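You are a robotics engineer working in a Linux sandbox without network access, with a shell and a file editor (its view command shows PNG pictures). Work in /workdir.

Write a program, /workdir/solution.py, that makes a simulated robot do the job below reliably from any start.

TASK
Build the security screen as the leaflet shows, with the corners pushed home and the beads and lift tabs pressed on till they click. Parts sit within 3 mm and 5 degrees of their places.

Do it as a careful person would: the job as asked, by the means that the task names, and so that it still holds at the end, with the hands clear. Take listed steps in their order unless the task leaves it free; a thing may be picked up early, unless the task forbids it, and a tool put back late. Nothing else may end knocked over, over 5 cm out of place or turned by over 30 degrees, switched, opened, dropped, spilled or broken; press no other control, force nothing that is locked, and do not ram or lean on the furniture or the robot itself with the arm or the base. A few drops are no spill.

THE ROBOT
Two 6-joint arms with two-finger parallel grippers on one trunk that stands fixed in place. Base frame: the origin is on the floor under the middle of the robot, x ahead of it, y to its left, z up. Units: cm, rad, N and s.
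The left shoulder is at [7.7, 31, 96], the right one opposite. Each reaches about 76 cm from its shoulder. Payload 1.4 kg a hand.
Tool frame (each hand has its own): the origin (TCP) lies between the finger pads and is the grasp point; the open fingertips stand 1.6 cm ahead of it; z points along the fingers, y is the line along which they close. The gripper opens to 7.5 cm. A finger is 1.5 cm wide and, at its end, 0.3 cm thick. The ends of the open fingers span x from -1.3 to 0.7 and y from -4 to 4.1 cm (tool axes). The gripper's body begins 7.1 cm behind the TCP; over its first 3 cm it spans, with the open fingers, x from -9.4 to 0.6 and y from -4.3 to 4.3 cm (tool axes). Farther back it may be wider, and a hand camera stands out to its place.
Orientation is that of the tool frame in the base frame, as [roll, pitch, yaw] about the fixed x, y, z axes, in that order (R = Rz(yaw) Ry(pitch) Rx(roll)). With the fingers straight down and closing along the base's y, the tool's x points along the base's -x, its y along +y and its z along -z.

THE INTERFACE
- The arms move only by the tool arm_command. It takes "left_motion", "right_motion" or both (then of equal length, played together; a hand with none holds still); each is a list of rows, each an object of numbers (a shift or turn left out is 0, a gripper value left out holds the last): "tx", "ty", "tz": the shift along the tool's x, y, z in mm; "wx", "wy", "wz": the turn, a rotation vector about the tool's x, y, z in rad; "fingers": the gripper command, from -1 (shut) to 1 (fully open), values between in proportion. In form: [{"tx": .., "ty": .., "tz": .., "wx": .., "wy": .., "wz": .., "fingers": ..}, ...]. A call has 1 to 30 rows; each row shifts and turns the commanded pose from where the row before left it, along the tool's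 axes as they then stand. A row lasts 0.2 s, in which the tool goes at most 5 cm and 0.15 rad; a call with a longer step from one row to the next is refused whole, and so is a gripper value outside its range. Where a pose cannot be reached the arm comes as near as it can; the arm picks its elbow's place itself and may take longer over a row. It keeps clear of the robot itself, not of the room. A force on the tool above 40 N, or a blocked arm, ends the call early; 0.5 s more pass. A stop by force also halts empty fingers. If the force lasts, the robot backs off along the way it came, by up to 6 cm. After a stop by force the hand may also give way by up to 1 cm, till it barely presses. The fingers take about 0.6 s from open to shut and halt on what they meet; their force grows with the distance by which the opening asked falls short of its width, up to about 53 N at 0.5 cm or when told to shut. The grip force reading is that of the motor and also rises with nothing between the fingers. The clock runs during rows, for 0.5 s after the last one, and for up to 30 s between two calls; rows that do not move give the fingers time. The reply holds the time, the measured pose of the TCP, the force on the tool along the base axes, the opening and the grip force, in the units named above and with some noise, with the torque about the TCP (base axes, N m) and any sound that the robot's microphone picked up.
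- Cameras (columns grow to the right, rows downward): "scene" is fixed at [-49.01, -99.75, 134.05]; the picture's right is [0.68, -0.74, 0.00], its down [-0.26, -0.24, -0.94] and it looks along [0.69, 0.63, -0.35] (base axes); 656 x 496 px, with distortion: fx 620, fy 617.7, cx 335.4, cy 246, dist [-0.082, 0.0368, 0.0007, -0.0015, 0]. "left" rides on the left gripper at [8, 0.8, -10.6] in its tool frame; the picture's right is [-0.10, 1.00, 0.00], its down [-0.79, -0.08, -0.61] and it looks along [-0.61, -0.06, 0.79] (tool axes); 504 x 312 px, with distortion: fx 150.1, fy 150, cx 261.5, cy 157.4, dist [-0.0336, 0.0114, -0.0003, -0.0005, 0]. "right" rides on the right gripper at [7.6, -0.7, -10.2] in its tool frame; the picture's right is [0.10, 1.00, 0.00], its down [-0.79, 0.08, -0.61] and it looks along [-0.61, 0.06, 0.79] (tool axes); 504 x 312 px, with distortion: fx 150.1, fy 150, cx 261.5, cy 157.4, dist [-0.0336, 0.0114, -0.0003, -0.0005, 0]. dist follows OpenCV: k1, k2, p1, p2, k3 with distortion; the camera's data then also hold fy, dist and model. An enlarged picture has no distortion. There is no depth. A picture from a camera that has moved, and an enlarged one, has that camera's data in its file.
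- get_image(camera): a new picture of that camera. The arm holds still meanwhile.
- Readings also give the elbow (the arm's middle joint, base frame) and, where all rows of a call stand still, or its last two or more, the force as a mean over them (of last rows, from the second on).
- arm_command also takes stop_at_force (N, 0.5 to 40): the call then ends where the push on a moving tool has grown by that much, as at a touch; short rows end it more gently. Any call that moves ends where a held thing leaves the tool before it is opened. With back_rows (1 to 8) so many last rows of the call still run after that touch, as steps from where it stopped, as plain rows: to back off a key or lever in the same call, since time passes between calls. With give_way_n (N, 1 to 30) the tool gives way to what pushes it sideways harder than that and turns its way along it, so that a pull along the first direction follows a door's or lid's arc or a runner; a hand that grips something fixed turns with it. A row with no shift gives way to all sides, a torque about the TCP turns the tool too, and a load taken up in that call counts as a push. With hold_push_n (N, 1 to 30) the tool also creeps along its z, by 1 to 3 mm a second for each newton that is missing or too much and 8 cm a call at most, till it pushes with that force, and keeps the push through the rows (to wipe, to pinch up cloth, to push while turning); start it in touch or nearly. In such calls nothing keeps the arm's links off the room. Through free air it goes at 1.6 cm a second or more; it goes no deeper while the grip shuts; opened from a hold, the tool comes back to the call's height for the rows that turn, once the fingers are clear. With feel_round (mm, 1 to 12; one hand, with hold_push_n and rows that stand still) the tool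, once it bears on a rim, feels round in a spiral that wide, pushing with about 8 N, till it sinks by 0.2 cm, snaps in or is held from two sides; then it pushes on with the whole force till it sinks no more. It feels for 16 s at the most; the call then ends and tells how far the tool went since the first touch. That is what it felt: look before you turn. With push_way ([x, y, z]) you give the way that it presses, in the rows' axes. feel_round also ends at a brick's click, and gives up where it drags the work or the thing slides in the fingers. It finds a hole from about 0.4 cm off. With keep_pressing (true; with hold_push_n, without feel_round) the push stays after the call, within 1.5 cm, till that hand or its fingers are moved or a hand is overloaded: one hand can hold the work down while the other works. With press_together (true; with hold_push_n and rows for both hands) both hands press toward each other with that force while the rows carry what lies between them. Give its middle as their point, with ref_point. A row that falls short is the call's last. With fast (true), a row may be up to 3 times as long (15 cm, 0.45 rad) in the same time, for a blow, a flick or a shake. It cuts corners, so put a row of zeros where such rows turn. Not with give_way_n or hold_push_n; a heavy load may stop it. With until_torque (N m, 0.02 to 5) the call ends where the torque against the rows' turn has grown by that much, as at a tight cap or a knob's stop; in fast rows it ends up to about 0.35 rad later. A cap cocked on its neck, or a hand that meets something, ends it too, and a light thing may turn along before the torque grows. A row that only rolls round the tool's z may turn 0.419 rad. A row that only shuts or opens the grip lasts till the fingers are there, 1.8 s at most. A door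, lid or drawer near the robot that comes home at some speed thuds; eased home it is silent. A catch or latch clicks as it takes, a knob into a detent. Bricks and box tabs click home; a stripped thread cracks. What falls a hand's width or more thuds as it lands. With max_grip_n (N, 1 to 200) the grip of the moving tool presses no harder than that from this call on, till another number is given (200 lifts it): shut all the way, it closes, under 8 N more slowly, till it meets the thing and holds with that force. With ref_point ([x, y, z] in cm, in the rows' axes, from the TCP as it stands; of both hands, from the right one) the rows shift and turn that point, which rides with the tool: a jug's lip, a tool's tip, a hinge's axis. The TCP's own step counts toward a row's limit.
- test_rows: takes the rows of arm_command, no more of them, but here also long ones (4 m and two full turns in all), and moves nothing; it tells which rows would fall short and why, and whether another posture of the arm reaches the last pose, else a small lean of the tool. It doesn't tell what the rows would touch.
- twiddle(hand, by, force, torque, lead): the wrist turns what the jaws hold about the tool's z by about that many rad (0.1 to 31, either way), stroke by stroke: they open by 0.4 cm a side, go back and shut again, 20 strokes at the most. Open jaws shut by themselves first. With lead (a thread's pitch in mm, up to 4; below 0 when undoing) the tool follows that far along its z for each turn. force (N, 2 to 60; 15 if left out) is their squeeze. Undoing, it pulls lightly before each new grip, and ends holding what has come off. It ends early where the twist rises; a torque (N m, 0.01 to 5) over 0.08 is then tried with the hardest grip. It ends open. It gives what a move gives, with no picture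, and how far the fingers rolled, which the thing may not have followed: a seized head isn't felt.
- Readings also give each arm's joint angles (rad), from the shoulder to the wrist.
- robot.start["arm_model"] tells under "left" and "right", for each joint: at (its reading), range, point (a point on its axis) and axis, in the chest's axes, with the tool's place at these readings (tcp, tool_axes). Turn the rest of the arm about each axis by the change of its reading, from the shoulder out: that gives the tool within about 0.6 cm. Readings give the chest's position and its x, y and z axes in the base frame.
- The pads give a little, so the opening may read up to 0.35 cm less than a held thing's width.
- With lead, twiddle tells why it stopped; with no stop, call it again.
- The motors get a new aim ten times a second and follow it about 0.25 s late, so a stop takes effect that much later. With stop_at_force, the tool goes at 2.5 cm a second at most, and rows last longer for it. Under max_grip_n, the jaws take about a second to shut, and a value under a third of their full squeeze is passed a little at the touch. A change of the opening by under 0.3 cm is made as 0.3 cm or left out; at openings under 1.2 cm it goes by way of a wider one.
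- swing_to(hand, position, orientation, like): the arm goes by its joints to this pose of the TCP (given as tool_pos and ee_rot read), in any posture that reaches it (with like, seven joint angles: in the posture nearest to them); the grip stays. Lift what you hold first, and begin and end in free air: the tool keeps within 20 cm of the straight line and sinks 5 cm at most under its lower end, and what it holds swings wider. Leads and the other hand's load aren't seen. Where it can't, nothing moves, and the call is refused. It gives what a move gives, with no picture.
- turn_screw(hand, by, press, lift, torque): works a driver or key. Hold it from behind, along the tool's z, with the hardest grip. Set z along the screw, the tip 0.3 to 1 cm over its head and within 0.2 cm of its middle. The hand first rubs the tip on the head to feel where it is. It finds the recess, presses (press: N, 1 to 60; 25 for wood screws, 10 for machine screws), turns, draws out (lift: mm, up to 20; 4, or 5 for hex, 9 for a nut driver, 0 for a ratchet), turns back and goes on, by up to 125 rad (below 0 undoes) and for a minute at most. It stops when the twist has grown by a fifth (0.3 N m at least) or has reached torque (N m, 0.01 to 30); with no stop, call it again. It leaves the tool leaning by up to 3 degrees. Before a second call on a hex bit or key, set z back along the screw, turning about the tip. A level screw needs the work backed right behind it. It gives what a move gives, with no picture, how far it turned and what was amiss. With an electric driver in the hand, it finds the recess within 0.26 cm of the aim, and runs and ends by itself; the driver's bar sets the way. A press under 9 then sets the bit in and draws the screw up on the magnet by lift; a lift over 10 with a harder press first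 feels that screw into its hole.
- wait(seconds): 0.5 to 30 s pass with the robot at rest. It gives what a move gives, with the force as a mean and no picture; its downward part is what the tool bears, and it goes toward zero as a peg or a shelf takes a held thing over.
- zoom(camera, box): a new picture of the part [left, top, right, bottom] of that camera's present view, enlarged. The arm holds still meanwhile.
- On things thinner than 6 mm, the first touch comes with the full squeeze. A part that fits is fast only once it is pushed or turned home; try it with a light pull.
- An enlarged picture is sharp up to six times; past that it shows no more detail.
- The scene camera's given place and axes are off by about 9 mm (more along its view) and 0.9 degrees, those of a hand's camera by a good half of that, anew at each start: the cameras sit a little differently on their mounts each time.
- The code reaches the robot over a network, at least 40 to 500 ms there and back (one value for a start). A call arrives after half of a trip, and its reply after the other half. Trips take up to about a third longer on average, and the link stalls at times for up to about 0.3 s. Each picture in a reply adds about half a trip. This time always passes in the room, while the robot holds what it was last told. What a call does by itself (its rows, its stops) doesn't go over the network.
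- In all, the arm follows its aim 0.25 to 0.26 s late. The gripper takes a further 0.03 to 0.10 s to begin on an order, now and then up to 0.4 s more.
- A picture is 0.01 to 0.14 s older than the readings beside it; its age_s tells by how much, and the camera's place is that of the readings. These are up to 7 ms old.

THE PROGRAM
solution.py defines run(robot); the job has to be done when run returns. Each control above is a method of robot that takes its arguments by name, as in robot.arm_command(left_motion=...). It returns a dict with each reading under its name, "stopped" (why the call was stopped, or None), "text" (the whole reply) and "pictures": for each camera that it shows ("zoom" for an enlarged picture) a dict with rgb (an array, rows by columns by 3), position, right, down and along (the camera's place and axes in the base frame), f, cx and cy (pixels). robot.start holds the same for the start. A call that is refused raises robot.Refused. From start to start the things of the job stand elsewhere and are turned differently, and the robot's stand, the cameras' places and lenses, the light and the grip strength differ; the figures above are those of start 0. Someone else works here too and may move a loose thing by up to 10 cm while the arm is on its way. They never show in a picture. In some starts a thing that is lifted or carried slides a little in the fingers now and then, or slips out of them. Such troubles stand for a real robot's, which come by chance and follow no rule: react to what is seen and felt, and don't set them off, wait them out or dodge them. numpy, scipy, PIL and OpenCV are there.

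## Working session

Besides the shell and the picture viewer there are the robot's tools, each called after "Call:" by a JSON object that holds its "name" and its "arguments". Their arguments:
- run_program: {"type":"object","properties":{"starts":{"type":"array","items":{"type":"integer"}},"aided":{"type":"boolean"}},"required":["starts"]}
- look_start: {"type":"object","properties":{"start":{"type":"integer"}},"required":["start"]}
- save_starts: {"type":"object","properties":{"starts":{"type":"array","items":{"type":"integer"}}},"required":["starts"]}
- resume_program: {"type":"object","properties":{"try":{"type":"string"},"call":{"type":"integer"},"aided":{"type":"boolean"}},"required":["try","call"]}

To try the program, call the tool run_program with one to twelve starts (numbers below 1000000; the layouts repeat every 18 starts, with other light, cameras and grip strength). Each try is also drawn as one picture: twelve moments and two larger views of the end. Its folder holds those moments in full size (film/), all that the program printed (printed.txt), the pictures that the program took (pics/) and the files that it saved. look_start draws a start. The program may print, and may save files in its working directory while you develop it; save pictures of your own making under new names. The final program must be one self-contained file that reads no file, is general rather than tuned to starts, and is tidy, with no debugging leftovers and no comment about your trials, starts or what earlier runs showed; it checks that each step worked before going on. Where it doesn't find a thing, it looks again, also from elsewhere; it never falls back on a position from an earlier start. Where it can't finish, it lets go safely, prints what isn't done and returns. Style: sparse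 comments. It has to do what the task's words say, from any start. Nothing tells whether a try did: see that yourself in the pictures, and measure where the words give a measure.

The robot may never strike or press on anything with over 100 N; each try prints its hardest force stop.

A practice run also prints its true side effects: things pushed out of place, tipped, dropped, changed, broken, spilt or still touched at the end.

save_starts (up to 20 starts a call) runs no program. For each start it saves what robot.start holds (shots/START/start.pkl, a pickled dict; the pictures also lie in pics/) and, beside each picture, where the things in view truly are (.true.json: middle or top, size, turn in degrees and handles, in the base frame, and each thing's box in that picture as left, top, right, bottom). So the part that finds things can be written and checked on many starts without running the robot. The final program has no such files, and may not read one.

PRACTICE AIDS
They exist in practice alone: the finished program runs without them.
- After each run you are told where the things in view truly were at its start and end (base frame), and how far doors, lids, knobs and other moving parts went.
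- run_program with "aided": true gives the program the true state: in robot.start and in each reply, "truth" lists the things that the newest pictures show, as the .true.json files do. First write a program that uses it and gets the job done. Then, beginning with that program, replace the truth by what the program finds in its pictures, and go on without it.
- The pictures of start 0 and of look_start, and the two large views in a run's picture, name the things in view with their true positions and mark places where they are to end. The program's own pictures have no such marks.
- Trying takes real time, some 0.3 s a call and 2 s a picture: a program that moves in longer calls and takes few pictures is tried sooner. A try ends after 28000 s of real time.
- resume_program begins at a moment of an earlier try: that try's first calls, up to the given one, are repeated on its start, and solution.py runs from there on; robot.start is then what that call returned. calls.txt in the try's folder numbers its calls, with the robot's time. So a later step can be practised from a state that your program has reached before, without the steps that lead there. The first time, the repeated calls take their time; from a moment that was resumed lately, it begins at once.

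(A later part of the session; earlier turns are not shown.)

```bash
cd /workdir && cat src/d_edges.py src/e_hand.py
```

```text
# ---------------------------------------------------------------- matching shapes to pictures

TABLE, WHITE, GREY, BLACK, BROWN, BLUE, WOOD, MESH, UNKNOWN = range(9)
PAINT = {"studded rail": WHITE, "top rail": WHITE, "short rail": WHITE, "corner": GREY, "short bead": BLACK,
         "black bead": BLACK, "brown bead": BROWN, "tab": BLUE, "fence": WOOD, "stand": WOOD, "mesh": MESH,
         "finger": BLACK}
OPPONENT = np.array([[1 / 3, 1 / 3, 1 / 3], [1, -1, 0], [0, -1, 1]], np.float32)
NOMINAL = np.log(np.array([(70, 100, 75), (190, 190, 170), (85, 88, 85), (28, 28, 28), (110, 60, 30), (30, 65, 130),
                           (170, 125, 60), (45, 52, 48), (70, 100, 75)]) + 8.0) @ OPPONENT.T


class Body:
    """A shape placed relative to its parent: the room (None) or a hand. Its riders go along when it is moved."""

    def __init__(self, name, rel, shape=None, parent=None):
        self.name, self.rel, self.parent = name, rel, parent
        self.shape = shape or SHAPES[name]
        self.paint = PAINT.get(name, UNKNOWN)
        self.slot, self.riders = None, []

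    @property
    def T(self):
        return self.rel if self.parent is None else self.parent.T @ self.rel

    @property
    def group(self):
        return [self] + self.riders

    @property
    def points(self):
        return apply(self.T, self.shape.points)

    @property
    def middle(self):
        return apply(self.T, self.shape.middle)


class Picture:
    def __init__(self, data):
        rgb = cv2.GaussianBlur(data["rgb"].astype(np.float32), (0, 0), 0.6)
        self.rgb = rgb
        self.f, self.centre = data["f"], np.array([data["cx"], data["cy"]])
        self.size = np.array(rgb.shape[1::-1])
        u, _, v = np.linalg.svd(np.c_[data["right"], data["down"], data["along"]])
        self.given = pose(data["position"], u @ v)

    def pixels(self, local):
        return local[..., :2] / np.maximum(local[..., 2:], 0.1) * self.f + self.centre

    def rays(self, pixels):
        xy = (pixels - self.centre) / self.f
        return np.concatenate([xy, np.ones(xy.shape[:-1] + (1,))], -1)

    def shows(self, pixels, margin=0):
        return ((pixels >= margin) & (pixels <= self.size - 1 - margin)).all(-1)

    def sample(self, pixels, image=None):
        grid = pixels.reshape(len(pixels), -1, 2).astype(np.float32)
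        values = cv2.remap(self.rgb if image is None else image, grid, None, cv2.INTER_LINEAR,
                           borderMode=cv2.BORDER_REPLICATE)
        return values.reshape(pixels.shape[:-1] + (-1,))

    def tones(self, rgb):
        return np.log(rgb + 8) @ OPPONENT.T


def trace(camera, rays, bodies, grow=0.0):
    """Depth and index of the first body on each ray (camera axes, unit depth); index -1 for none."""
    depth, first = np.full(len(rays), np.inf), np.full(len(rays), -1)
    for index, body in enumerate(bodies):
        seen = inv(camera) @ body.T
        eye = inv(seen)[:3, 3]
        for solid in body.shape.solids:
            local = apply(seen, solid.points)
            if local[:, 2].max() <= 0:
                continue
            near = slice(None)
            if local[:, 2].min() > 0.1:
                xy = local[:, :2] / local[:, 2:]
                (x0, y0), (x1, y1) = xy.min(0), xy.max(0)
                near = np.flatnonzero((rays[:, 0] > x0) & (rays[:, 0] < x1) & (rays[:, 1] > y0) & (rays[:, 1] < y1))
                if not len(near):
                    continue
            entry = solid.entry(eye, rays[near] @ seen[:3, :3], grow)
            first[near] = np.where(entry < depth[near], index, first[near])
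            depth[near] = np.minimum(entry, depth[near])
    return depth, first


def segments(picture, camera, bodies, length=14):
    """The bodies' edges cut into pieces of about that many pixels: ends (body, camera axes), body and edge."""
    own, local, owner, edge = [], [], [], []
    for index, body in enumerate(bodies):
        seen = inv(camera) @ body.T
        edges = body.shape.edges
        ends = apply(seen, edges)
        span = norm(edges[:, 1] - edges[:, 0]) * picture.f / np.maximum(ends[..., 2].mean(1), 8)
        span = np.minimum(span, norm(np.diff(picture.pixels(ends), axis=1)[:, 0]))
        count = np.ceil(span / length).astype(int)
        which = np.repeat(np.arange(len(edges)), count)
        step = np.arange(len(which)) - (np.cumsum(count) - count)[which]
        share = (step[:, None] + [0.1, 0.9]) / count[which, None]
        own.append(edges[which, :1] + share[..., None] * (edges[which, 1:] - edges[which, :1]))
        local.append(apply(seen, own[-1]))
        owner.append(np.full(len(which), index))
        edge.append(which + 200 * index)
    return [np.concatenate(column) for column in (own, local, owner, edge)]


class Matches:
    """The pieces of edge that a picture should show, and the places across them where it does show one."""

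    def __init__(self, picture, camera, bodies, screens):
        self.picture, self.bodies = picture, bodies
        own, local, owner, edge = segments(picture, camera, bodies)
        pixels = picture.pixels(local)
        length = norm(pixels[:, 1] - pixels[:, 0])
        keep = np.flatnonzero((local[..., 2] > 3).all(1) & picture.shows(pixels, 3).all(1) & (length > 3))
        depth, _ = trace(camera, picture.rays(pixels[keep]).reshape(-1, 3), bodies + screens, -0.01)
        keep = keep[(depth.reshape(-1, 2) > local[keep, :, 2]).all(1)]
        normal = unit((pixels[keep, 1] - pixels[keep, 0])[:, ::-1] * [1, -1])
        beside = pixels[keep].mean(1)[:, None] + normal[:, None] * np.array([[-1.5], [1.5]])
        _, first = trace(camera, picture.rays(beside).reshape(-1, 3), bodies + screens)
        paints = np.array([b.paint for b in bodies + screens] + [TABLE])[first].reshape(-1, 2)
        known = (paints != UNKNOWN).all(1)
        keep, self.normal, self.paints = keep[known], normal[known], paints[known]
        self.point, self.owner, self.ends = own[keep].mean(1), owner[keep], pixels[keep]
        self.outline = self.paints[:, 0] != self.paints[:, 1]
        self.weight = np.minimum(length[keep] / 11, 1) / (1 + np.bincount(edge[keep])[edge[keep]] / 4)
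        self.place = self.trust = np.zeros((len(keep), 1))

    def search(self, reach):
        if not len(self.point):
            return self
        offsets = np.arange(-reach - 3, reach + 4)
        line = self.ends[:, :1] + np.linspace(0, 1, 7)[:, None] * (self.ends[:, 1:] - self.ends[:, :1])
        profile = self.picture.sample(line[:, :, None] + offsets[:, None] * self.normal[:, None, None]).mean(1)
        slope = norm(profile[:, 2:] - profile[:, :-2]) / 2
        before, peak, after = slope[:, 1:-3], slope[:, 2:-2], slope[:, 3:-1]
        shift = np.clip((before - after) / np.minimum(2 * (before + after - 2 * peak), -1e-6), -0.5, 0.5)
        tones = self.picture.tones(profile)
        change = (tones[:, 5:-1] - tones[:, 1:-5]) * [1, 2, 2]
        strength = norm(change) ** 2
        trust = ((peak >= before) & (peak > after)) * strength / (strength + 0.04)
        expected = (NOMINAL[self.paints[:, 1]] - NOMINAL[self.paints[:, 0]]) * [1, 2, 2]
        agree = np.clip(0.3 + (unit(change) * unit(expected)[:, None]).sum(-1), 0.01, 1)
        trust *= np.where(self.outline[:, None], agree, 0.3)
        best = np.argsort(-trust, axis=1)[:, :5]
        self.trust = np.take_along_axis(trust, best, 1)
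        middle = (self.ends.mean(1) * self.normal).sum(1)
        self.place = np.take_along_axis(offsets[3:-3] + shift, best, 1) + middle[:, None]
        return self

    def project(self, camera):
        """Updates the points' places in the base frame, the pixels gained per cm there, and the pixels off."""
        poses = np.array([b.T for b in self.bodies])[self.owner]
        self.world = np.einsum("nij,nj->ni", poses[:, :3, :3], self.point) + poses[:, :3, 3]
        local = apply(inv(camera), self.world)
        self.off = self.place - (self.picture.pixels(local) * self.normal).sum(1)[:, None]
        gain = np.c_[self.normal, -(self.normal * local[:, :2]).sum(1) / local[:, 2]] * self.picture.f / local[:, 2:]
        self.gain = gain @ camera[:3, :3].T
        self.floor = np.hypot(0.9, 0.025 * norm(gain))
        return self

    def twist_gain(self, T):
        return np.c_[self.gain, np.cross(self.world - T[:3, 3], self.gain)]

    def residuals(self, blur):
        """Pixels off, and the support (0 to 1) that the picture gives to each piece within that blur."""
        chance = self.trust * np.exp(-0.5 * (self.off / blur[:, None]) ** 2)
        chance *= (self.outline | (blur < 2.5 * self.floor))[:, None]
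        total = chance.sum(1)
        return (chance * self.off).sum(1) / (total + 1e-9), total / (total + 0.1)


# ---------------------------------------------------------------- one arm

TOP = 74.0
OPEN = 7.5
ROW_KEYS = ("tx", "ty", "tz", "wx", "wy", "wz")

# What separates an arm's readings from its true pose, and how large each part may be.
OFFSET, SAG, STRETCH, BASE, TOOL, MOUNT, SLACK = (slice(a, b) for a, b in (
    (0, 6), (6, 10), (10, 16), (16, 19), (19, 22), (22, 28), (28, 34)))
ARM_SPREAD = np.r_[0.012, [0.05] * 5, 0.002, 0.003, 0.007, 0.007, [0.004] * 6, 0.3, 0.3, 0.6, [0.1] * 3,
                   0.4, 0.4, 1.2, [0.006] * 3, [0.07] * 3, [0.003] * 3]
MID_POSTURE = np.array([0, 0.8, 1.3, 1.0, 0, 0])
STIFFNESS = np.array([8000, 8000, 8000, 1000, 1000, 1000])  # N cm per rad
FLEX = 0.07  # the links' unread bending, as a share of the joints' give


class Failed(Exception):
    pass


class Hand:
    def __init__(self, robot, side):
        self.robot, self.side = robot, side
        self.chain = Chain(robot.start["arm_model"][side], np.array(robot.start["chest position"]))
        self.out = np.sign(self.chain.base[1])
        self.error = np.zeros(len(ARM_SPREAD))
        self.mount = np.eye(4)
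        self.covers = [Body("cover", np.eye(4), FINGER_COVERS[s], self) for s in (-1, 1)]
        self.palm = Body("palm", np.eye(4), PALM, self)
        self.boom = Body("boom", np.eye(4), CAMERA_BOOM, self)
        self.held = self.slot = None
        self.clicks, self.bend, self.out_of_step = 0, np.zeros(6), False
        self.take_reading(robot.start)
        self.mount = inv(self.read) @ Picture(robot.start["pictures"][side]).given
        self.update()
        self.command, self.looked_from = self.read, self.q

    def take_reading(self, reply):
        turn = Rotation.from_euler("xyz", reply[self.side + "_ee_rot"]).as_matrix()
        self.read = pose(reply[self.side + "_tool_pos"], turn)
        self.q = self.chain.from_reading(reply[self.side + "_joint angles"])
        self.width = reply[self.side + "_width"]
        for sign, cover in zip((-1, 1), self.covers):
            cover.rel = pose((0, sign * self.width / 2, 0))
        self.update()

    def joint_errors(self, q):
        points, axes, T = self.chain.frames(q)
        centres = np.vstack([(points[1:4] + points[2:5]) / 2, points[4] + 6 * T[:3, 2]])
        weights = np.array([0.144, 0.096, 0.046, 0.108])
        load = np.array([np.cross(UP, weights[min(j - 1, 3):] @ (centres[min(j - 1, 3):] - points[j])) @ axes[j]
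                         for j in range(1, 5)])
        return self.error[OFFSET] + np.r_[0, self.error[SAG] * load, 0] + self.error[STRETCH] * (q - MID_POSTURE)

    def update(self):
        """Works out the true poses of tool and camera from the readings."""
        self.true_q = self.q + self.joint_errors(self.q) - self.bend
        T = nudged(self.chain.forward(self.true_q), between(self.chain.forward(self.q), self.read))
        self.T = nudged(shifted(T, self.error[BASE]) @ pose(self.error[TOOL]), self.error[SLACK])
        self.camera = self.T @ self.mount @ nudged(np.eye(4), self.error[MOUNT])

    def sensitivity(self):
        """How tool and camera shift and turn with each of the arm's errors."""
        kept, T, camera = self.error, self.T, self.camera
        columns = []
        for step in np.eye(len(kept)) * 1e-4:
            self.error = kept + step
            self.update()
            columns.append(np.r_[between(T, self.T), between(camera, self.camera)] / 1e-4)
        self.error = kept
        self.update()
        return np.split(np.array(columns).T, 2)

    def reading_for(self, T):
        T = shifted(nudged(T, -self.error[SLACK]) @ pose(-self.error[TOOL]), -self.error[BASE])
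        q = self.chain.inverse(T)[0]
        return self.chain.forward(q - self.joint_errors(q - self.error[OFFSET]))

    def joints(self, T):
        """True joint angles for true poses, and the angle left to the nearest limit."""
        T = np.array(T)
        T[..., :3, 3] -= self.error[BASE]
        q, room = self.chain.inverse(T)
        motor = q - self.error[OFFSET]
        return q, np.minimum(room + 0.03, np.minimum(motor - self.chain.low, self.chain.high - motor).min(-1))

    def rows(self, commands, width=None):
        rows = []
        for command in commands:
            step, self.command = inv(self.command) @ command, command
            rows.append(dict(zip(ROW_KEYS, map(float, np.r_[10 * step[:3, 3], rotvec(step)]))))
            if width is not None:
                rows[-1]["fingers"] = float(np.clip(2 * width / OPEN - 1, -1, 1))
        return rows

    def send(self, commands, width=None, **options):
        for start in range(0, len(commands), 30):
            motion = {self.side + "_motion": self.rows(commands[start:start + 30], width)}
            reply = self.robot.arm_command(**motion, **options)
            self.take_reading(reply)
            self.clicks += "click" in reply["text"]
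            if reply["stopped"] or self.side + " hand out of reach" in reply["text"]:
                self.command, self.bend, self.out_of_step = self.read, np.zeros(6), True
                self.update()
                raise Failed("the %s arm was stopped" % self.side)

    def catch_up(self):
        """After a stop the commanded pose is only known once the tool hangs free."""
        if self.out_of_step:
            self.command, self.out_of_step = self.read, False

    def ramp(self, command, pace=1.5, count=1):
        step = between(self.command, command)
        count = max(count, int(max(norm(step[:3]) / pace, norm(step[3:]) / 0.1)) + 1)
        return [nudged(self.command, step * k / count) for k in range(1, count + 1)]

    def follow(self, targets, pace, width=None):
        commands = [self.command]
        for target in targets:
            last, step = commands[-1], between(commands[-1], target)
            count = int(max(norm(step[:3]) / pace, norm(step[3:]) / 0.145)) + 1
            commands += [nudged(last, step * k / count) for k in range(1, count + 1)]
        self.send(commands[1:], width)

    def line(self, T, pace=1.5, width=None):
        self.bend = np.zeros(6)
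        self.send(self.ramp(self.reading_for(T), pace), width)

    def settle(self, T, within=0.05, tries=5, at=(0, 0, 0)):
        """Leads the command past T until the joints' friction has let that point of the tool get there."""
        point = pose(at)
        for _ in range(tries):
            miss = between(self.T @ point, T @ point)
            if norm(miss[:3]) < within and norm(miss[3:]) < max(within / 8, 0.006) or norm(self.push) > 5:
                break
            self.send(self.ramp(nudged(self.command @ point, 0.85 * miss) @ inv(point)))
        return norm(between(self.T @ point, T @ point)[:3])

    def compliance(self, q):
        """How far each joint gives to a force at the fingertips."""
        points, axes, T = self.chain.frames(q)
        return np.cross(axes, apply(T, (0, 0, 1.1)) - points) / STIFFNESS[:, None]

    @property
    def push(self):
        """The force with which the fingertips press, told by how far the joints trail their command."""
        lag = self.chain.inverse(self.command)[0] - self.q
        return np.linalg.lstsq(self.compliance(self.true_q), lag, rcond=None)[0]

    def strength(self, T, way):
        """The force that can be asked along that way at T before a joint's command meets its limit."""
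        q = self.chain.inverse(self.reading_for(T))[0]
        give = self.compliance(q) @ way
        return np.min(np.where(give > 0, self.chain.high - 0.04 - q, q - self.chain.low - 0.04) / (abs(give) + 1e-9))

    def press(self, T, force):
        """Winds the joints up so that the tool, resting at T, presses with that force and stays upright."""
        q = self.chain.inverse(self.reading_for(T))[0]
        force = unit(force) * np.clip(self.strength(T, unit(force)), 0, norm(force))
        give = self.compliance(self.true_q) @ force
        start = self.chain.inverse(self.command)[0]
        count = int(norm((q + give - start) * [40, 40, 30, 20, 20, 10]) / 1.0) + 1
        self.bend = FLEX * give
        self.send([self.chain.forward(angles) for angles in np.linspace(start, q + give, count + 1)[1:]])

    def set_width(self, width, force=200):
        self.send([self.command], width, max_grip_n=force)
        for _ in range(4):
            before = self.width
            if abs(before - width) < 0.15:
                break
            self.send([self.command])
            if abs(before - self.width) < 0.05:
                break
```

```bash
cd /workdir && cat src/f_world.py src/g_plan.py src/h_grips.py
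```

```text
# ---------------------------------------------------------------- what is known about the bench

def resting(body, T, level=TOP):
    """The pose in which a body let go at T comes to lie at that level."""
    axis = np.argmax(abs(T[2, :3]))
    up = T[:3, axis] * np.sign(T[2, axis])
    R = rot(unit(np.cross(up, UP)) * np.arccos(min(up[2], 1))) @ T[:3, :3]
    position = apply(T, body.shape.middle) - R @ body.shape.middle
    return pose((*position[:2], level - (body.shape.points @ R[2]).min()), R)


class World:
    """One Gaussian estimate of both arms' errors and of every body's pose, corrected by each picture."""

    def __init__(self, robot):
        self.robot = robot
        self.hands = self.left, self.right = Hand(robot, "left"), Hand(robot, "right")
        size = len(ARM_SPREAD)
        self.left.slot, self.right.slot = slice(0, size), slice(size, 2 * size)
        self.cov = np.diag(np.tile(ARM_SPREAD, 2) ** 2)
        self.bodies = []
        self.pictures = []

    def other(self, hand):
        return self.right if hand is self.left else self.left

    def named(self, *names):
        return [b for b in self.bodies if b.name in names]

    def add(self, body):
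        body.slot = slice(len(self.cov), len(self.cov) + 6)
        self.cov = np.pad(self.cov, (0, 6))
        self.bodies.append(body)
        return body

    def doubt(self, bodies, shift, turn, lying=True):
        """Allows for the bodies having moved as one. Lying bodies can only slide and spin."""
        spread = np.diag([shift, shift, 0, 0, 0, turn] if lying else [shift] * 3 + [turn] * 3)
        centre = np.mean([b.middle for b in bodies], axis=0)
        effect = np.zeros((len(self.cov), 6))
        for body in bodies:
            lever = np.eye(6)
            lever[:3, 3:] = np.cross(np.eye(3), body.T[:3, 3] - centre).T
            effect[body.slot] = np.kron(np.eye(2), body.T[:3, :3].T) @ lever @ spread
        self.cov += effect @ effect.T

    def loosen(self, bodies, shift, turn):
        """Allows for loosely joined bodies having moved, together and each for itself."""
        for some in [bodies] + [[body] for body in bodies]:
            self.doubt(some, shift, turn)

    def tie(self, bodies, measure, wanted, spread):
        """Takes in that a measure of those bodies' poses has the wanted values, within that spread."""
        value = measure()
        J = np.zeros((len(value), len(self.cov)))
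        for body in bodies:
            kept = body.rel
            for index, step in enumerate(1e-4 * np.eye(6), body.slot.start):
                body.rel = kept @ nudged(np.eye(4), step)
                J[:, index] = (measure() - value) / 1e-4
            body.rel = kept
        gain = self.cov @ J.T @ np.linalg.inv(J @ self.cov @ J.T + np.diag(spread) ** 2)
        self.cov -= gain @ J @ self.cov
        self.correct(self.state(), gain @ (wanted - value))

    def state(self):
        return [h.error for h in self.hands], [b.rel for b in self.bodies]

    def correct(self, state, step):
        for hand, error in zip(self.hands, state[0]):
            hand.error = error + step[hand.slot]
            hand.update()
        for body, place in zip(self.bodies, state[1]):
            body.rel = place @ nudged(np.eye(4), step[body.slot])

    def place(self, body, T, parent=None):
        body.rel, body.parent = T if parent is None else inv(parent.T) @ T, parent
        self.cov[body.slot], self.cov[:, body.slot] = 0, 0

    def hold(self, hand, body):
        hand.held = body
        for member in body.group:
            self.place(member, member.T, hand)
        self.loosen(body.group, 0.09, 0.015)

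    def let_go(self, hand, level=TOP):
        body, hand.held = hand.held, None
        for member in body.group:
            self.place(member, resting(member, member.T, level))
        self.loosen(body.group, 0.15, 0.02)

    def screens(self, hand):
        other = self.other(hand)
        return hand.covers + other.covers + [hand.palm, other.palm, other.boom]

    def shoot(self, hand, points=None, most=3.6):
        """A picture from the hand's camera, enlarged to show those points."""
        lens = self.robot.start["pictures"][hand.side]
        size = np.array(lens["rgb"].shape[1::-1], float)
        low, high = np.zeros(2), size
        if points is not None:
            local = apply(inv(hand.camera), points)
            xy = local[:, :2] / np.maximum(local[:, 2:], 1)
            square = np.minimum((xy ** 2).sum(1, keepdims=True), 3)
            bent = xy * (1 + lens["dist"][0] * square + lens["dist"][1] * square ** 2)
            pixels = np.clip(bent * lens["f"] + [lens["cx"], lens["cy"]], 0, size)
            span = size * np.clip(((np.ptp(pixels, axis=0) + 24) / size).max(), 1 / most, 1)
            low = np.clip((pixels.min(0) + pixels.max(0) - span) / 2, 0, size - span)
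            high = low + span
        return self.zoom(hand, np.r_[low, high])

    def zoom(self, hand, corners):
        reply = self.robot.zoom(camera=hand.side, box=[int(round(v)) for v in corners])
        return Picture(reply["pictures"]["zoom"])

    def look(self, hand, *subjects, wide=True):
        self.pictures = [self.shoot(hand, points) for points in [None] * wide + list(subjects)]
        self.fit(hand, self.pictures)

    def age(self):
        """The arms' unexplained slack fades as they move."""
        for hand in self.hands:
            keep = np.exp(-norm(hand.q - hand.looked_from) / 0.5)
            index = np.arange(len(self.cov))[hand.slot][SLACK]
            self.cov[index] *= keep
            self.cov[:, index] *= keep
            self.cov[index, index] += (1.02 - keep ** 2) * ARM_SPREAD[SLACK] ** 2
            hand.error[SLACK] *= keep
            hand.looked_from = hand.q
            hand.update()

    def jacobian(self, hand, matches, sensitivity):
        J = np.zeros((len(matches.point), len(self.cov)))
        J[:, hand.slot] = -matches.twist_gain(hand.camera) @ sensitivity[hand][1]
        for index in np.unique(matches.owner):
            body, rows = matches.bodies[index], matches.owner == index
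            if body.slot:
                J[rows, body.slot] = matches.twist_gain(body.T)[rows] @ np.kron(np.eye(2), body.T[:3, :3])
            if body.parent:
                J[rows, body.parent.slot] += matches.twist_gain(body.parent.T)[rows] @ sensitivity[body.parent][0]
        return J

    def fit(self, hand, pictures, bodies=None, screens=None):
        self.age()
        bodies = self.bodies if bodies is None else bodies
        screens = self.screens(hand) if screens is None else screens
        state = self.state()
        sensitivity = {h: h.sensitivity() for h in self.hands if h is hand or h.held}
        step, identity = np.zeros(len(self.cov)), np.eye(len(self.cov))
        for stage in ((1.3, 1.0, 0.8, 0.6), (0.45, 0.33, 0.25, 0.18), (0.12, 0.06, 0, 0)):
            found = []
            for picture in pictures:
                matches = Matches(picture, hand.camera, bodies, screens).project(hand.camera)
                J = self.jacobian(hand, matches, sensitivity)
                spread = np.clip(np.sqrt(np.abs((J @ self.cov * J).sum(1))), 2, 25)
                found.append((matches.search(int(min(2.2 * stage[0] * spread.max(initial=0), 45)) + 4), J, spread))
            for share in stage:
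                H, g = np.zeros_like(self.cov), np.zeros(len(self.cov))
                for matches, J, spread in found:
                    blur = np.maximum(matches.project(hand.camera).floor, share * spread)
                    off, support = matches.residuals(blur)
                    weight = support * matches.weight / blur ** 2 * (2 if share else 1)
                    H += J.T @ (J * weight[:, None])
                    g += J.T @ (weight * off)
                step = self.cov @ np.linalg.solve(identity + H @ self.cov, g + H @ step)
                self.correct(state, step)
        cov = np.linalg.solve(identity + self.cov @ H, self.cov)
        self.cov = (cov + cov.T) / 2

    def agreement(self, hand, pictures, bodies):
        """How far (0 to 1) the pictures bear out the bodies' outline, in the worst direction, and how much they show."""
        screens = [b for b in self.bodies if b not in bodies] + self.screens(hand)
        seen, borne, amount = np.zeros((3, 3)), np.zeros((3, 3)), 0.0
        centre = pose(np.mean([b.middle for b in bodies], axis=0))
        size = max(norm(b.points - centre[:3, 3]).max() for b in bodies)
        for picture in pictures:
            matches = Matches(picture, hand.camera, bodies, screens).search(5).project(hand.camera)
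            support = matches.residuals(matches.floor)[1]
            J = matches.twist_gain(centre)[:, [0, 1, 5]] / norm(matches.gain)[:, None] * [1, 1, 2 / size]
            weight = matches.weight * matches.outline
            seen += J.T @ (J * weight[:, None])
            borne += J.T @ (J * (weight * support)[:, None])
            amount += weight.sum()
        mean = np.trace(borne) / (np.trace(seen) + 1e-6)
        worst = np.linalg.eigvals(np.linalg.solve(seen + 0.5 * np.eye(3), borne + 0.5 * mean * np.eye(3))).real.min()
        return worst, amount

    def calibrate_camera(self, hand):
        """Finds the camera's place on the hand from the outline of the fingers."""
        for width, most in ((3.0, 1.0), (3.0, 2.0), (5.0, 3.6), (OPEN, 3.6)):
            if abs(hand.width - width) > 0.3:
                hand.set_width(width)
            fingers = [Body("finger", cover.rel, FINGERS[s], hand) for s, cover in zip((-1, 1), hand.covers)]
            cuff = Body("cuff", np.eye(4), Shape(box((-10, 1), (-8, 8), (-9, -3.2), False)), hand)
            self.pictures = [self.shoot(hand, apply(hand.T, [(0, 0, 0)]), most)]
            self.fit(hand, self.pictures, fingers, [cuff])


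# ---------------------------------------------------------------- moving without touching

# Balls (x, y, z, radius) in tool axes that cover the hand, and dots on one finger.
HAND_BALLS = np.array([(x, y, -8.2, 1.9) for x in (-8.4, -5.7, -3, -0.3) for y in (-3.1, 0, 3.1)]
                      + [(-4.4, 0, z, 3.6) for z in (-11.5, -14.5, -17.5)] + [(-8.6, 0, -10.5, 2.2)]
                      + [(x, 0, -12, 1.6) for x in (0.5, 3, 5.5)] + [(8.7, 0, -11.6, 2.9)])
FINGER_DOTS = np.array([(x, y, z, radius) for z, outer, back, count, radius in (
    (1.6, 0.27, -0.57, 3, 0), (1.0, 0.38, -1.1, 3, 0), (0.3, 0.5, -1.7, 4, 0), (-1.1, 0.75, -2.9, 4, 0.1),
    (-3, 1.5, -4.5, 4, 0.3), (-4.7, 2.2, -6.2, 4, 0.4), (-6.2, 2.2, -9.5, 5, 0.5))
    for x in np.linspace(back, 0.57, count) for y in (0, outer)])
ROBOT = Body("robot", np.eye(4), Shape(box((-9, 16.8), (-47, 47), (78.5, 85.5), False),
                                       box((-9, 3), (-5, 5), (85, 190), False)))


def facing(heading, tilt=0.0, lean=0.0):
    """Fingers down with the camera on the side opposite to heading; tilt swings the tips towards heading."""
    return rot(heading * UP) @ rot((lean, 0, 0)) @ rot((0, PI - tilt, 0))


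def carry(T, dots):
    world = np.einsum("nij,kj->nki", T[:, :3, :3], dots[:, :3]) + T[:, None, :3, 3]
    return np.concatenate([world, np.tile(dots[:, 3:], (len(T), 1, 1))], -1)


def finger_dots(width):
    return np.vstack([(FINGER_DOTS + [0, width / 2, 0, 0]) * [1, side, 1, 1] for side in (-1, 1)])


def arm_balls(hand, q, T):
    chain = hand.chain
    out = np.c_[np.cos(q[:, 0]), np.sin(q[:, 0]), np.zeros(len(q))]

    def towards(angle):
        return np.sin(angle)[:, None] * out + np.cos(angle)[:, None] * UP

    shoulder = chain.base + chain.shoulder * out
    elbow = shoulder + chain.upper * towards(q[:, 1])
    wrist = elbow + chain.fore * towards(q[:, 1] + q[:, 2] + chain.crook)
    pitch = q[:, 1:4].sum(1)
    motor = wrist + chain.neck * towards(pitch) + 6.3 * towards(pitch - PI / 2)
    centres = [*np.linspace(shoulder, elbow, 5), *np.linspace(elbow, wrist, 6)[1:], motor]
    links = np.concatenate([np.stack(centres, 1), np.full((len(q), len(centres), 1), 4.8)], -1)
    return np.concatenate([links, carry(T, HAND_BALLS)], 1)


def gap_to(balls, bodies, horizon=4.0):
    """For each set of balls, the least distance to the bodies (up to horizon)."""
    flat_balls = balls.reshape(-1, 4)
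    gaps = np.full(len(flat_balls), horizon)
    low, high = (flat_balls[:, :3] + sign * (flat_balls[:, 3:] + horizon) for sign in (-1, 1))
    for body in bodies:
        points = body.points
        near = np.flatnonzero(low[:, 2] < points[:, 2].max())
        near = near[((low[near] < points.max(0)) & (high[near] > points.min(0))).all(1)]
        if len(near):
            gap = body.shape.gap(apply(inv(body.T), flat_balls[near, :3])) - flat_balls[near, 3]
            standing = body.name in ("mesh", "leaflet") and np.ptp(points[:, 2]) > 8
            gaps[near] = np.minimum(gaps[near], gap - 0.8 * standing)
    return gaps.reshape(balls.shape[:2]).min(1)


class Planner:
    def __init__(self, world):
        self.world = world
        self.random = np.random.default_rng(0)

    def load_dots(self, body, rel):
        """Dots, in tool axes, on a body and its riders when it is held at rel."""
        back = rel @ inv(body.T)
        dots = np.vstack([apply(back @ b.T, b.shape.dots) for b in body.group])
        return np.c_[dots, np.zeros(len(dots))]

    def clearance(self, hand, T, width, ignore=(), load=None, partner=True):
        """For each pose, the least distance of arm, fingers and load to anything else; negative out of reach."""
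        T = np.array(T).reshape(-1, 4, 4)
        q, room = hand.joints(T)
        result, fine = np.full(len(T), -9.0), room > 0.02
        if not fine.any():
            return result
        q, T = q[fine], T[fine]
        dots = finger_dots(width) if load is None else np.vstack([finger_dots(width), load])
        arm = arm_balls(hand, q, T)
        balls = np.concatenate([arm[:, 3:], carry(T, dots)], 1)
        bodies = [b for b in self.world.bodies if b not in ignore and b.parent is not hand]
        height = balls[..., 2] - np.where(balls[..., 3] > 0, balls[..., 3], -0.4) - TOP
        gaps = np.minimum(gap_to(balls, bodies + [ROBOT]), height.min(1))
        theirs = arm[:, :4]
        gaps = np.minimum(gaps, (norm(arm[:, 11:, None, :3] - theirs[:, None, :, :3]) - 8).min((1, 2)))
        if partner:
            other = self.world.other(hand)
            tips = np.array([(x, s * other.width / 2, z, r) for s in (-1, 1) for x, z, r in ((0, 0, 1.8), (-2, -4, 3.5))])
            theirs = np.vstack([arm_balls(other, other.true_q[None], other.T[None])[0], carry(other.T[None], tips)[0]])
            mine = np.concatenate([arm[:, 3:], carry(T, dots[::5])], 1)
            square = (mine[..., :3] ** 2).sum(-1)[..., None] + (theirs[:, :3] ** 2).sum(-1) - 2 * mine[..., :3] @ theirs[:, :3].T
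            gaps = np.minimum(gaps, (np.sqrt(np.abs(square)) - mine[..., 3:] - theirs[:, 3]).min((1, 2)) - 1)
        result[fine] = gaps
        return result

    def coordinates(self, hand, T):
        """A pose as base yaw, wrist radius, fingertip height, hand pitch, swing and roll."""
        q = hand.chain.inverse(T)[0]
        radius = norm((apply(T, hand.chain.wrist) - hand.chain.base)[:2])
        return np.array([q[0], radius, T[2, 3], q[1:4].sum(), q[4], q[5]])

    def sweep(self, hand, knots):
        pieces = []
        for a, b in zip(knots, knots[1:]):
            count = int(norm((b - a) * [50, 1, 1, 25, 20, 14]) / 1.2) + 1
            pieces.append(np.linspace(a, b, count + 1)[1:])
        u = np.vstack(pieces)
        T = np.tile(np.eye(4), (len(u), 1, 1))
        T[:, :3, :3] = (Rotation.from_euler("ZYX", u[:, [0, 3, 4]]) * Rotation.from_euler("Z", u[:, 5:])).as_matrix()
        wrist = hand.chain.base[:2] + u[:, 1:2] * np.c_[np.cos(u[:, 0]), np.sin(u[:, 0])]
        T[:, :2, 3] = wrist - (T[:, :3, :3] @ hand.chain.wrist)[:, :2]
        T[:, 2, 3] = u[:, 2]
        return T

    def route(self, hand, goal, width, partner=True):
        load = self.load_dots(hand.held, hand.held.rel) if hand.held else None
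        ends = self.clearance(hand, [hand.T, goal], width, load=load, partner=partner)
        if ends[1] < 0:
            return None
        a, b = self.coordinates(hand, hand.T), self.coordinates(hand, goal)
        for attempt in range(160):
            spread = np.array([0.3, 9, 9, 0.4, 0.3, 0.5]) * min(1.5, attempt / 25)
            vias = [a + (b - a) * share + spread * self.random.normal(size=6) * [1, 1, 0, 1, 1, 1]
                    + [0, 0, spread[2] * self.random.uniform(0.5, 2.5), -spread[3] / 2, 0, 0]
                    for share in ((0.5,), (0.1, 0.9))[attempt % 2]]
            path = self.sweep(hand, [a, *vias, b])
            index = np.arange(len(path))
            wanted = np.minimum(1.5, np.minimum(ends[0] + 0.15 * index, ends[1] + 0.15 * index[::-1]) - 0.25)
            wanted[2:] = np.maximum(wanted[2:], -1 + 0.15 * index[2:]).clip(max=np.maximum(wanted[2:], 0))
            if hand.joints(path[2:])[1].min(initial=1) > 0.02 and all(
                    (self.clearance(hand, path[k::3], width, load=load, partner=partner) >= wanted[k::3]).all()
                    for k in range(min(3, len(path)))):
                return path
        return None

    def travel(self, hand, goal, width=None, alone=False):
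        """Moves through free air; the other arm makes way if it has to."""
        self.world.age()
        hand.catch_up()
        widest = max(hand.width, width or 0)
        path = self.route(hand, goal, widest)
        other = self.world.other(hand)
        if path is None and not other.held and not alone:
            self.park(other)
            path = self.route(hand, goal, widest)
        if path is None:
            raise Failed("no free way for the %s arm" % hand.side)
        hand.follow([hand.reading_for(T) for T in [*path[2:-2:3], goal]], 4.8, width)

    def rest(self, hand):
        heading = 0.6 * hand.out
        return pose(hand.chain.base + rot(heading * UP) @ (24, 0, 5), facing(heading, 0.25))

    def park(self, hand):
        if norm(hand.T[:3, 3] - self.rest(hand)[:3, 3]) > 3:
            self.travel(hand, self.rest(hand), alone=True)


    def vantage(self, hand, points, shun=()):
        """Moves to where the camera has a clear view of those points, away from the shunned camera places."""
        world, points = self.world, np.array(points)
        centre, lens = points.mean(0), inv(hand.T) @ hand.camera
        bearing = np.arctan2(*(centre - hand.chain.base)[1::-1])
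        blinds = world.named("mesh", "leaflet") + world.screens(hand)[2:4] + world.screens(hand)[5:]
        choices = []
        for turn, slant, distance, aside in itertools.product(
                (0, -0.5, 0.5, -1.1, 1.1, -1.6, 1.6), (0.1, 0.35, 0.6, 0.85), (19, 24, 30, 38, 48), (0.15, 0.35)):
            R = facing(bearing + turn, slant - aside)
            eye = centre - distance * facing(bearing + turn, slant)[:, 2]
            T = pose(eye - R @ lens[:3, 3], R)
            local = apply(inv(T @ lens), points)
            rays = local / np.maximum(local[:, 2:], 1)
            seen = (abs(rays[:, 0]) < 1.3) & (rays[:, 1] > -0.95) & (rays[:, 1] < -0.08 + 1.2 * (abs(rays[:, 0]) - 0.45).clip(0))
            cost = 0.012 * distance + 0.3 * slant ** 2 + 0.05 * abs(turn) + sum(norm(eye - place) < 12 for place in shun)
            choices.append((cost - 2 * seen.mean(), cost, T, rays, local[:, 2], seen))
        load = self.load_dots(hand.held, hand.held.rel) if hand.held else None
        poses = np.array([choice[2] for choice in choices])
        free = (self.clearance(hand, poses, OPEN, load=load, partner=bool(world.other(hand).held)) > 2) & (poses[:, 2, 3] > TOP + 6)
        best = sorted((choice for choice, fine in zip(choices, free) if fine), key=lambda choice: choice[0])[:40]
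        best.sort(key=lambda c: c[1] - 2 * (c[5] & (trace(c[2] @ lens, c[3], blinds) > c[4] - 1)).mean())
        for choice in best[:4]:
            if self.route(hand, choice[2], OPEN, bool(world.other(hand).held)) is not None:
                return self.travel(hand, choice[2], None if hand.held else OPEN)
        raise Failed("the %s camera gets no view" % hand.side)


# ---------------------------------------------------------------- grips

X_AXIS, Y_AXIS = np.eye(3)[:2]
RAILS = ("studded rail", "top rail", "short rail")
BEADS = ("short bead", "black bead", "brown bead")
FIXTURES = ("fence", "stand", "leaflet")
TILTS = np.array([-25, -15, -7, 0, 7, 14, 21, 28, 35, 41]) * DEG
HOVER = 3.5
CLEAR = 0.2


class Grip:
    """A tool pose, relative to a body, at which the jaws close on it."""

    def __init__(self, rel, width, cost):
        self.rel, self.width, self.cost = rel, width, cost
        self.opening = width + 1.4


def tips_at(point, rotation, height):
    """The tool pose that has the fingertips round that point, their lowest corner at that height."""
    ends = np.array([(x, y, TIP) for x in (-0.57, 0.57) for y in (-0.27, 0.27)]) @ rotation.T
    position = point - rotation @ (0, 0, TIP - 0.4)
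    position[2] = TOP + height - ends[:, 2].min()
    return pose(position, rotation)


def grips_at(body, middle, axis, width, height, cost=0.0, tilts=TILTS):
    """Grips that close along an axis of a lying body."""
    across, back = body.T[:3, :3] @ axis, inv(body.T)
    headings = np.arctan2(across[1], across[0]) + np.array([-PI / 2, PI / 2])
    return [Grip(back @ tips_at(apply(body.T, middle), facing(heading, tilt), height), width, cost + 2 * tilt ** 2)
            for heading in headings for tilt in tilts]


def corner_grips(corner, axis):
    """Between the end of the tang along that axis and the face behind it."""
    return grips_at(corner, 1.7 * axis, axis, 5.4, 0.2)


def rail_grips(rail, place, cost=0.0):
    return [grip for height, extra in ((LEDGE + 0.17, 0), (0.65, 1.5))
            for grip in grips_at(rail, (place, 0, 0), Y_AXIS, TUBE, height, cost + extra)]


def all_grips(body):
    if body.name == "corner":
        return (corner_grips(body, X_AXIS) + grips_at(body, (3.3, 0, 0), Y_AXIS, 1.56, 0.2, 3)
                + corner_grips(body, Y_AXIS) + grips_at(body, (0, 3.3, 0), X_AXIS, 1.56, 0.2, 3))
    if body.name == "tab":
        return grips_at(body, (0, 0, 0.6), X_AXIS, 2.8, 0.25)
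    grips = []
    for place in (body.shape.points[:, 0].max() - 1.3) * np.array([0, -0.3, 0.3, -0.65, 0.65, -1, 1]):
        cost = 0.04 * place ** 2
        grips += rail_grips(body, place, cost) if body.name in RAILS else grips_at(body, (place, 0, 0), Y_AXIS, 1.1, 0.25, cost)
    return grips
```

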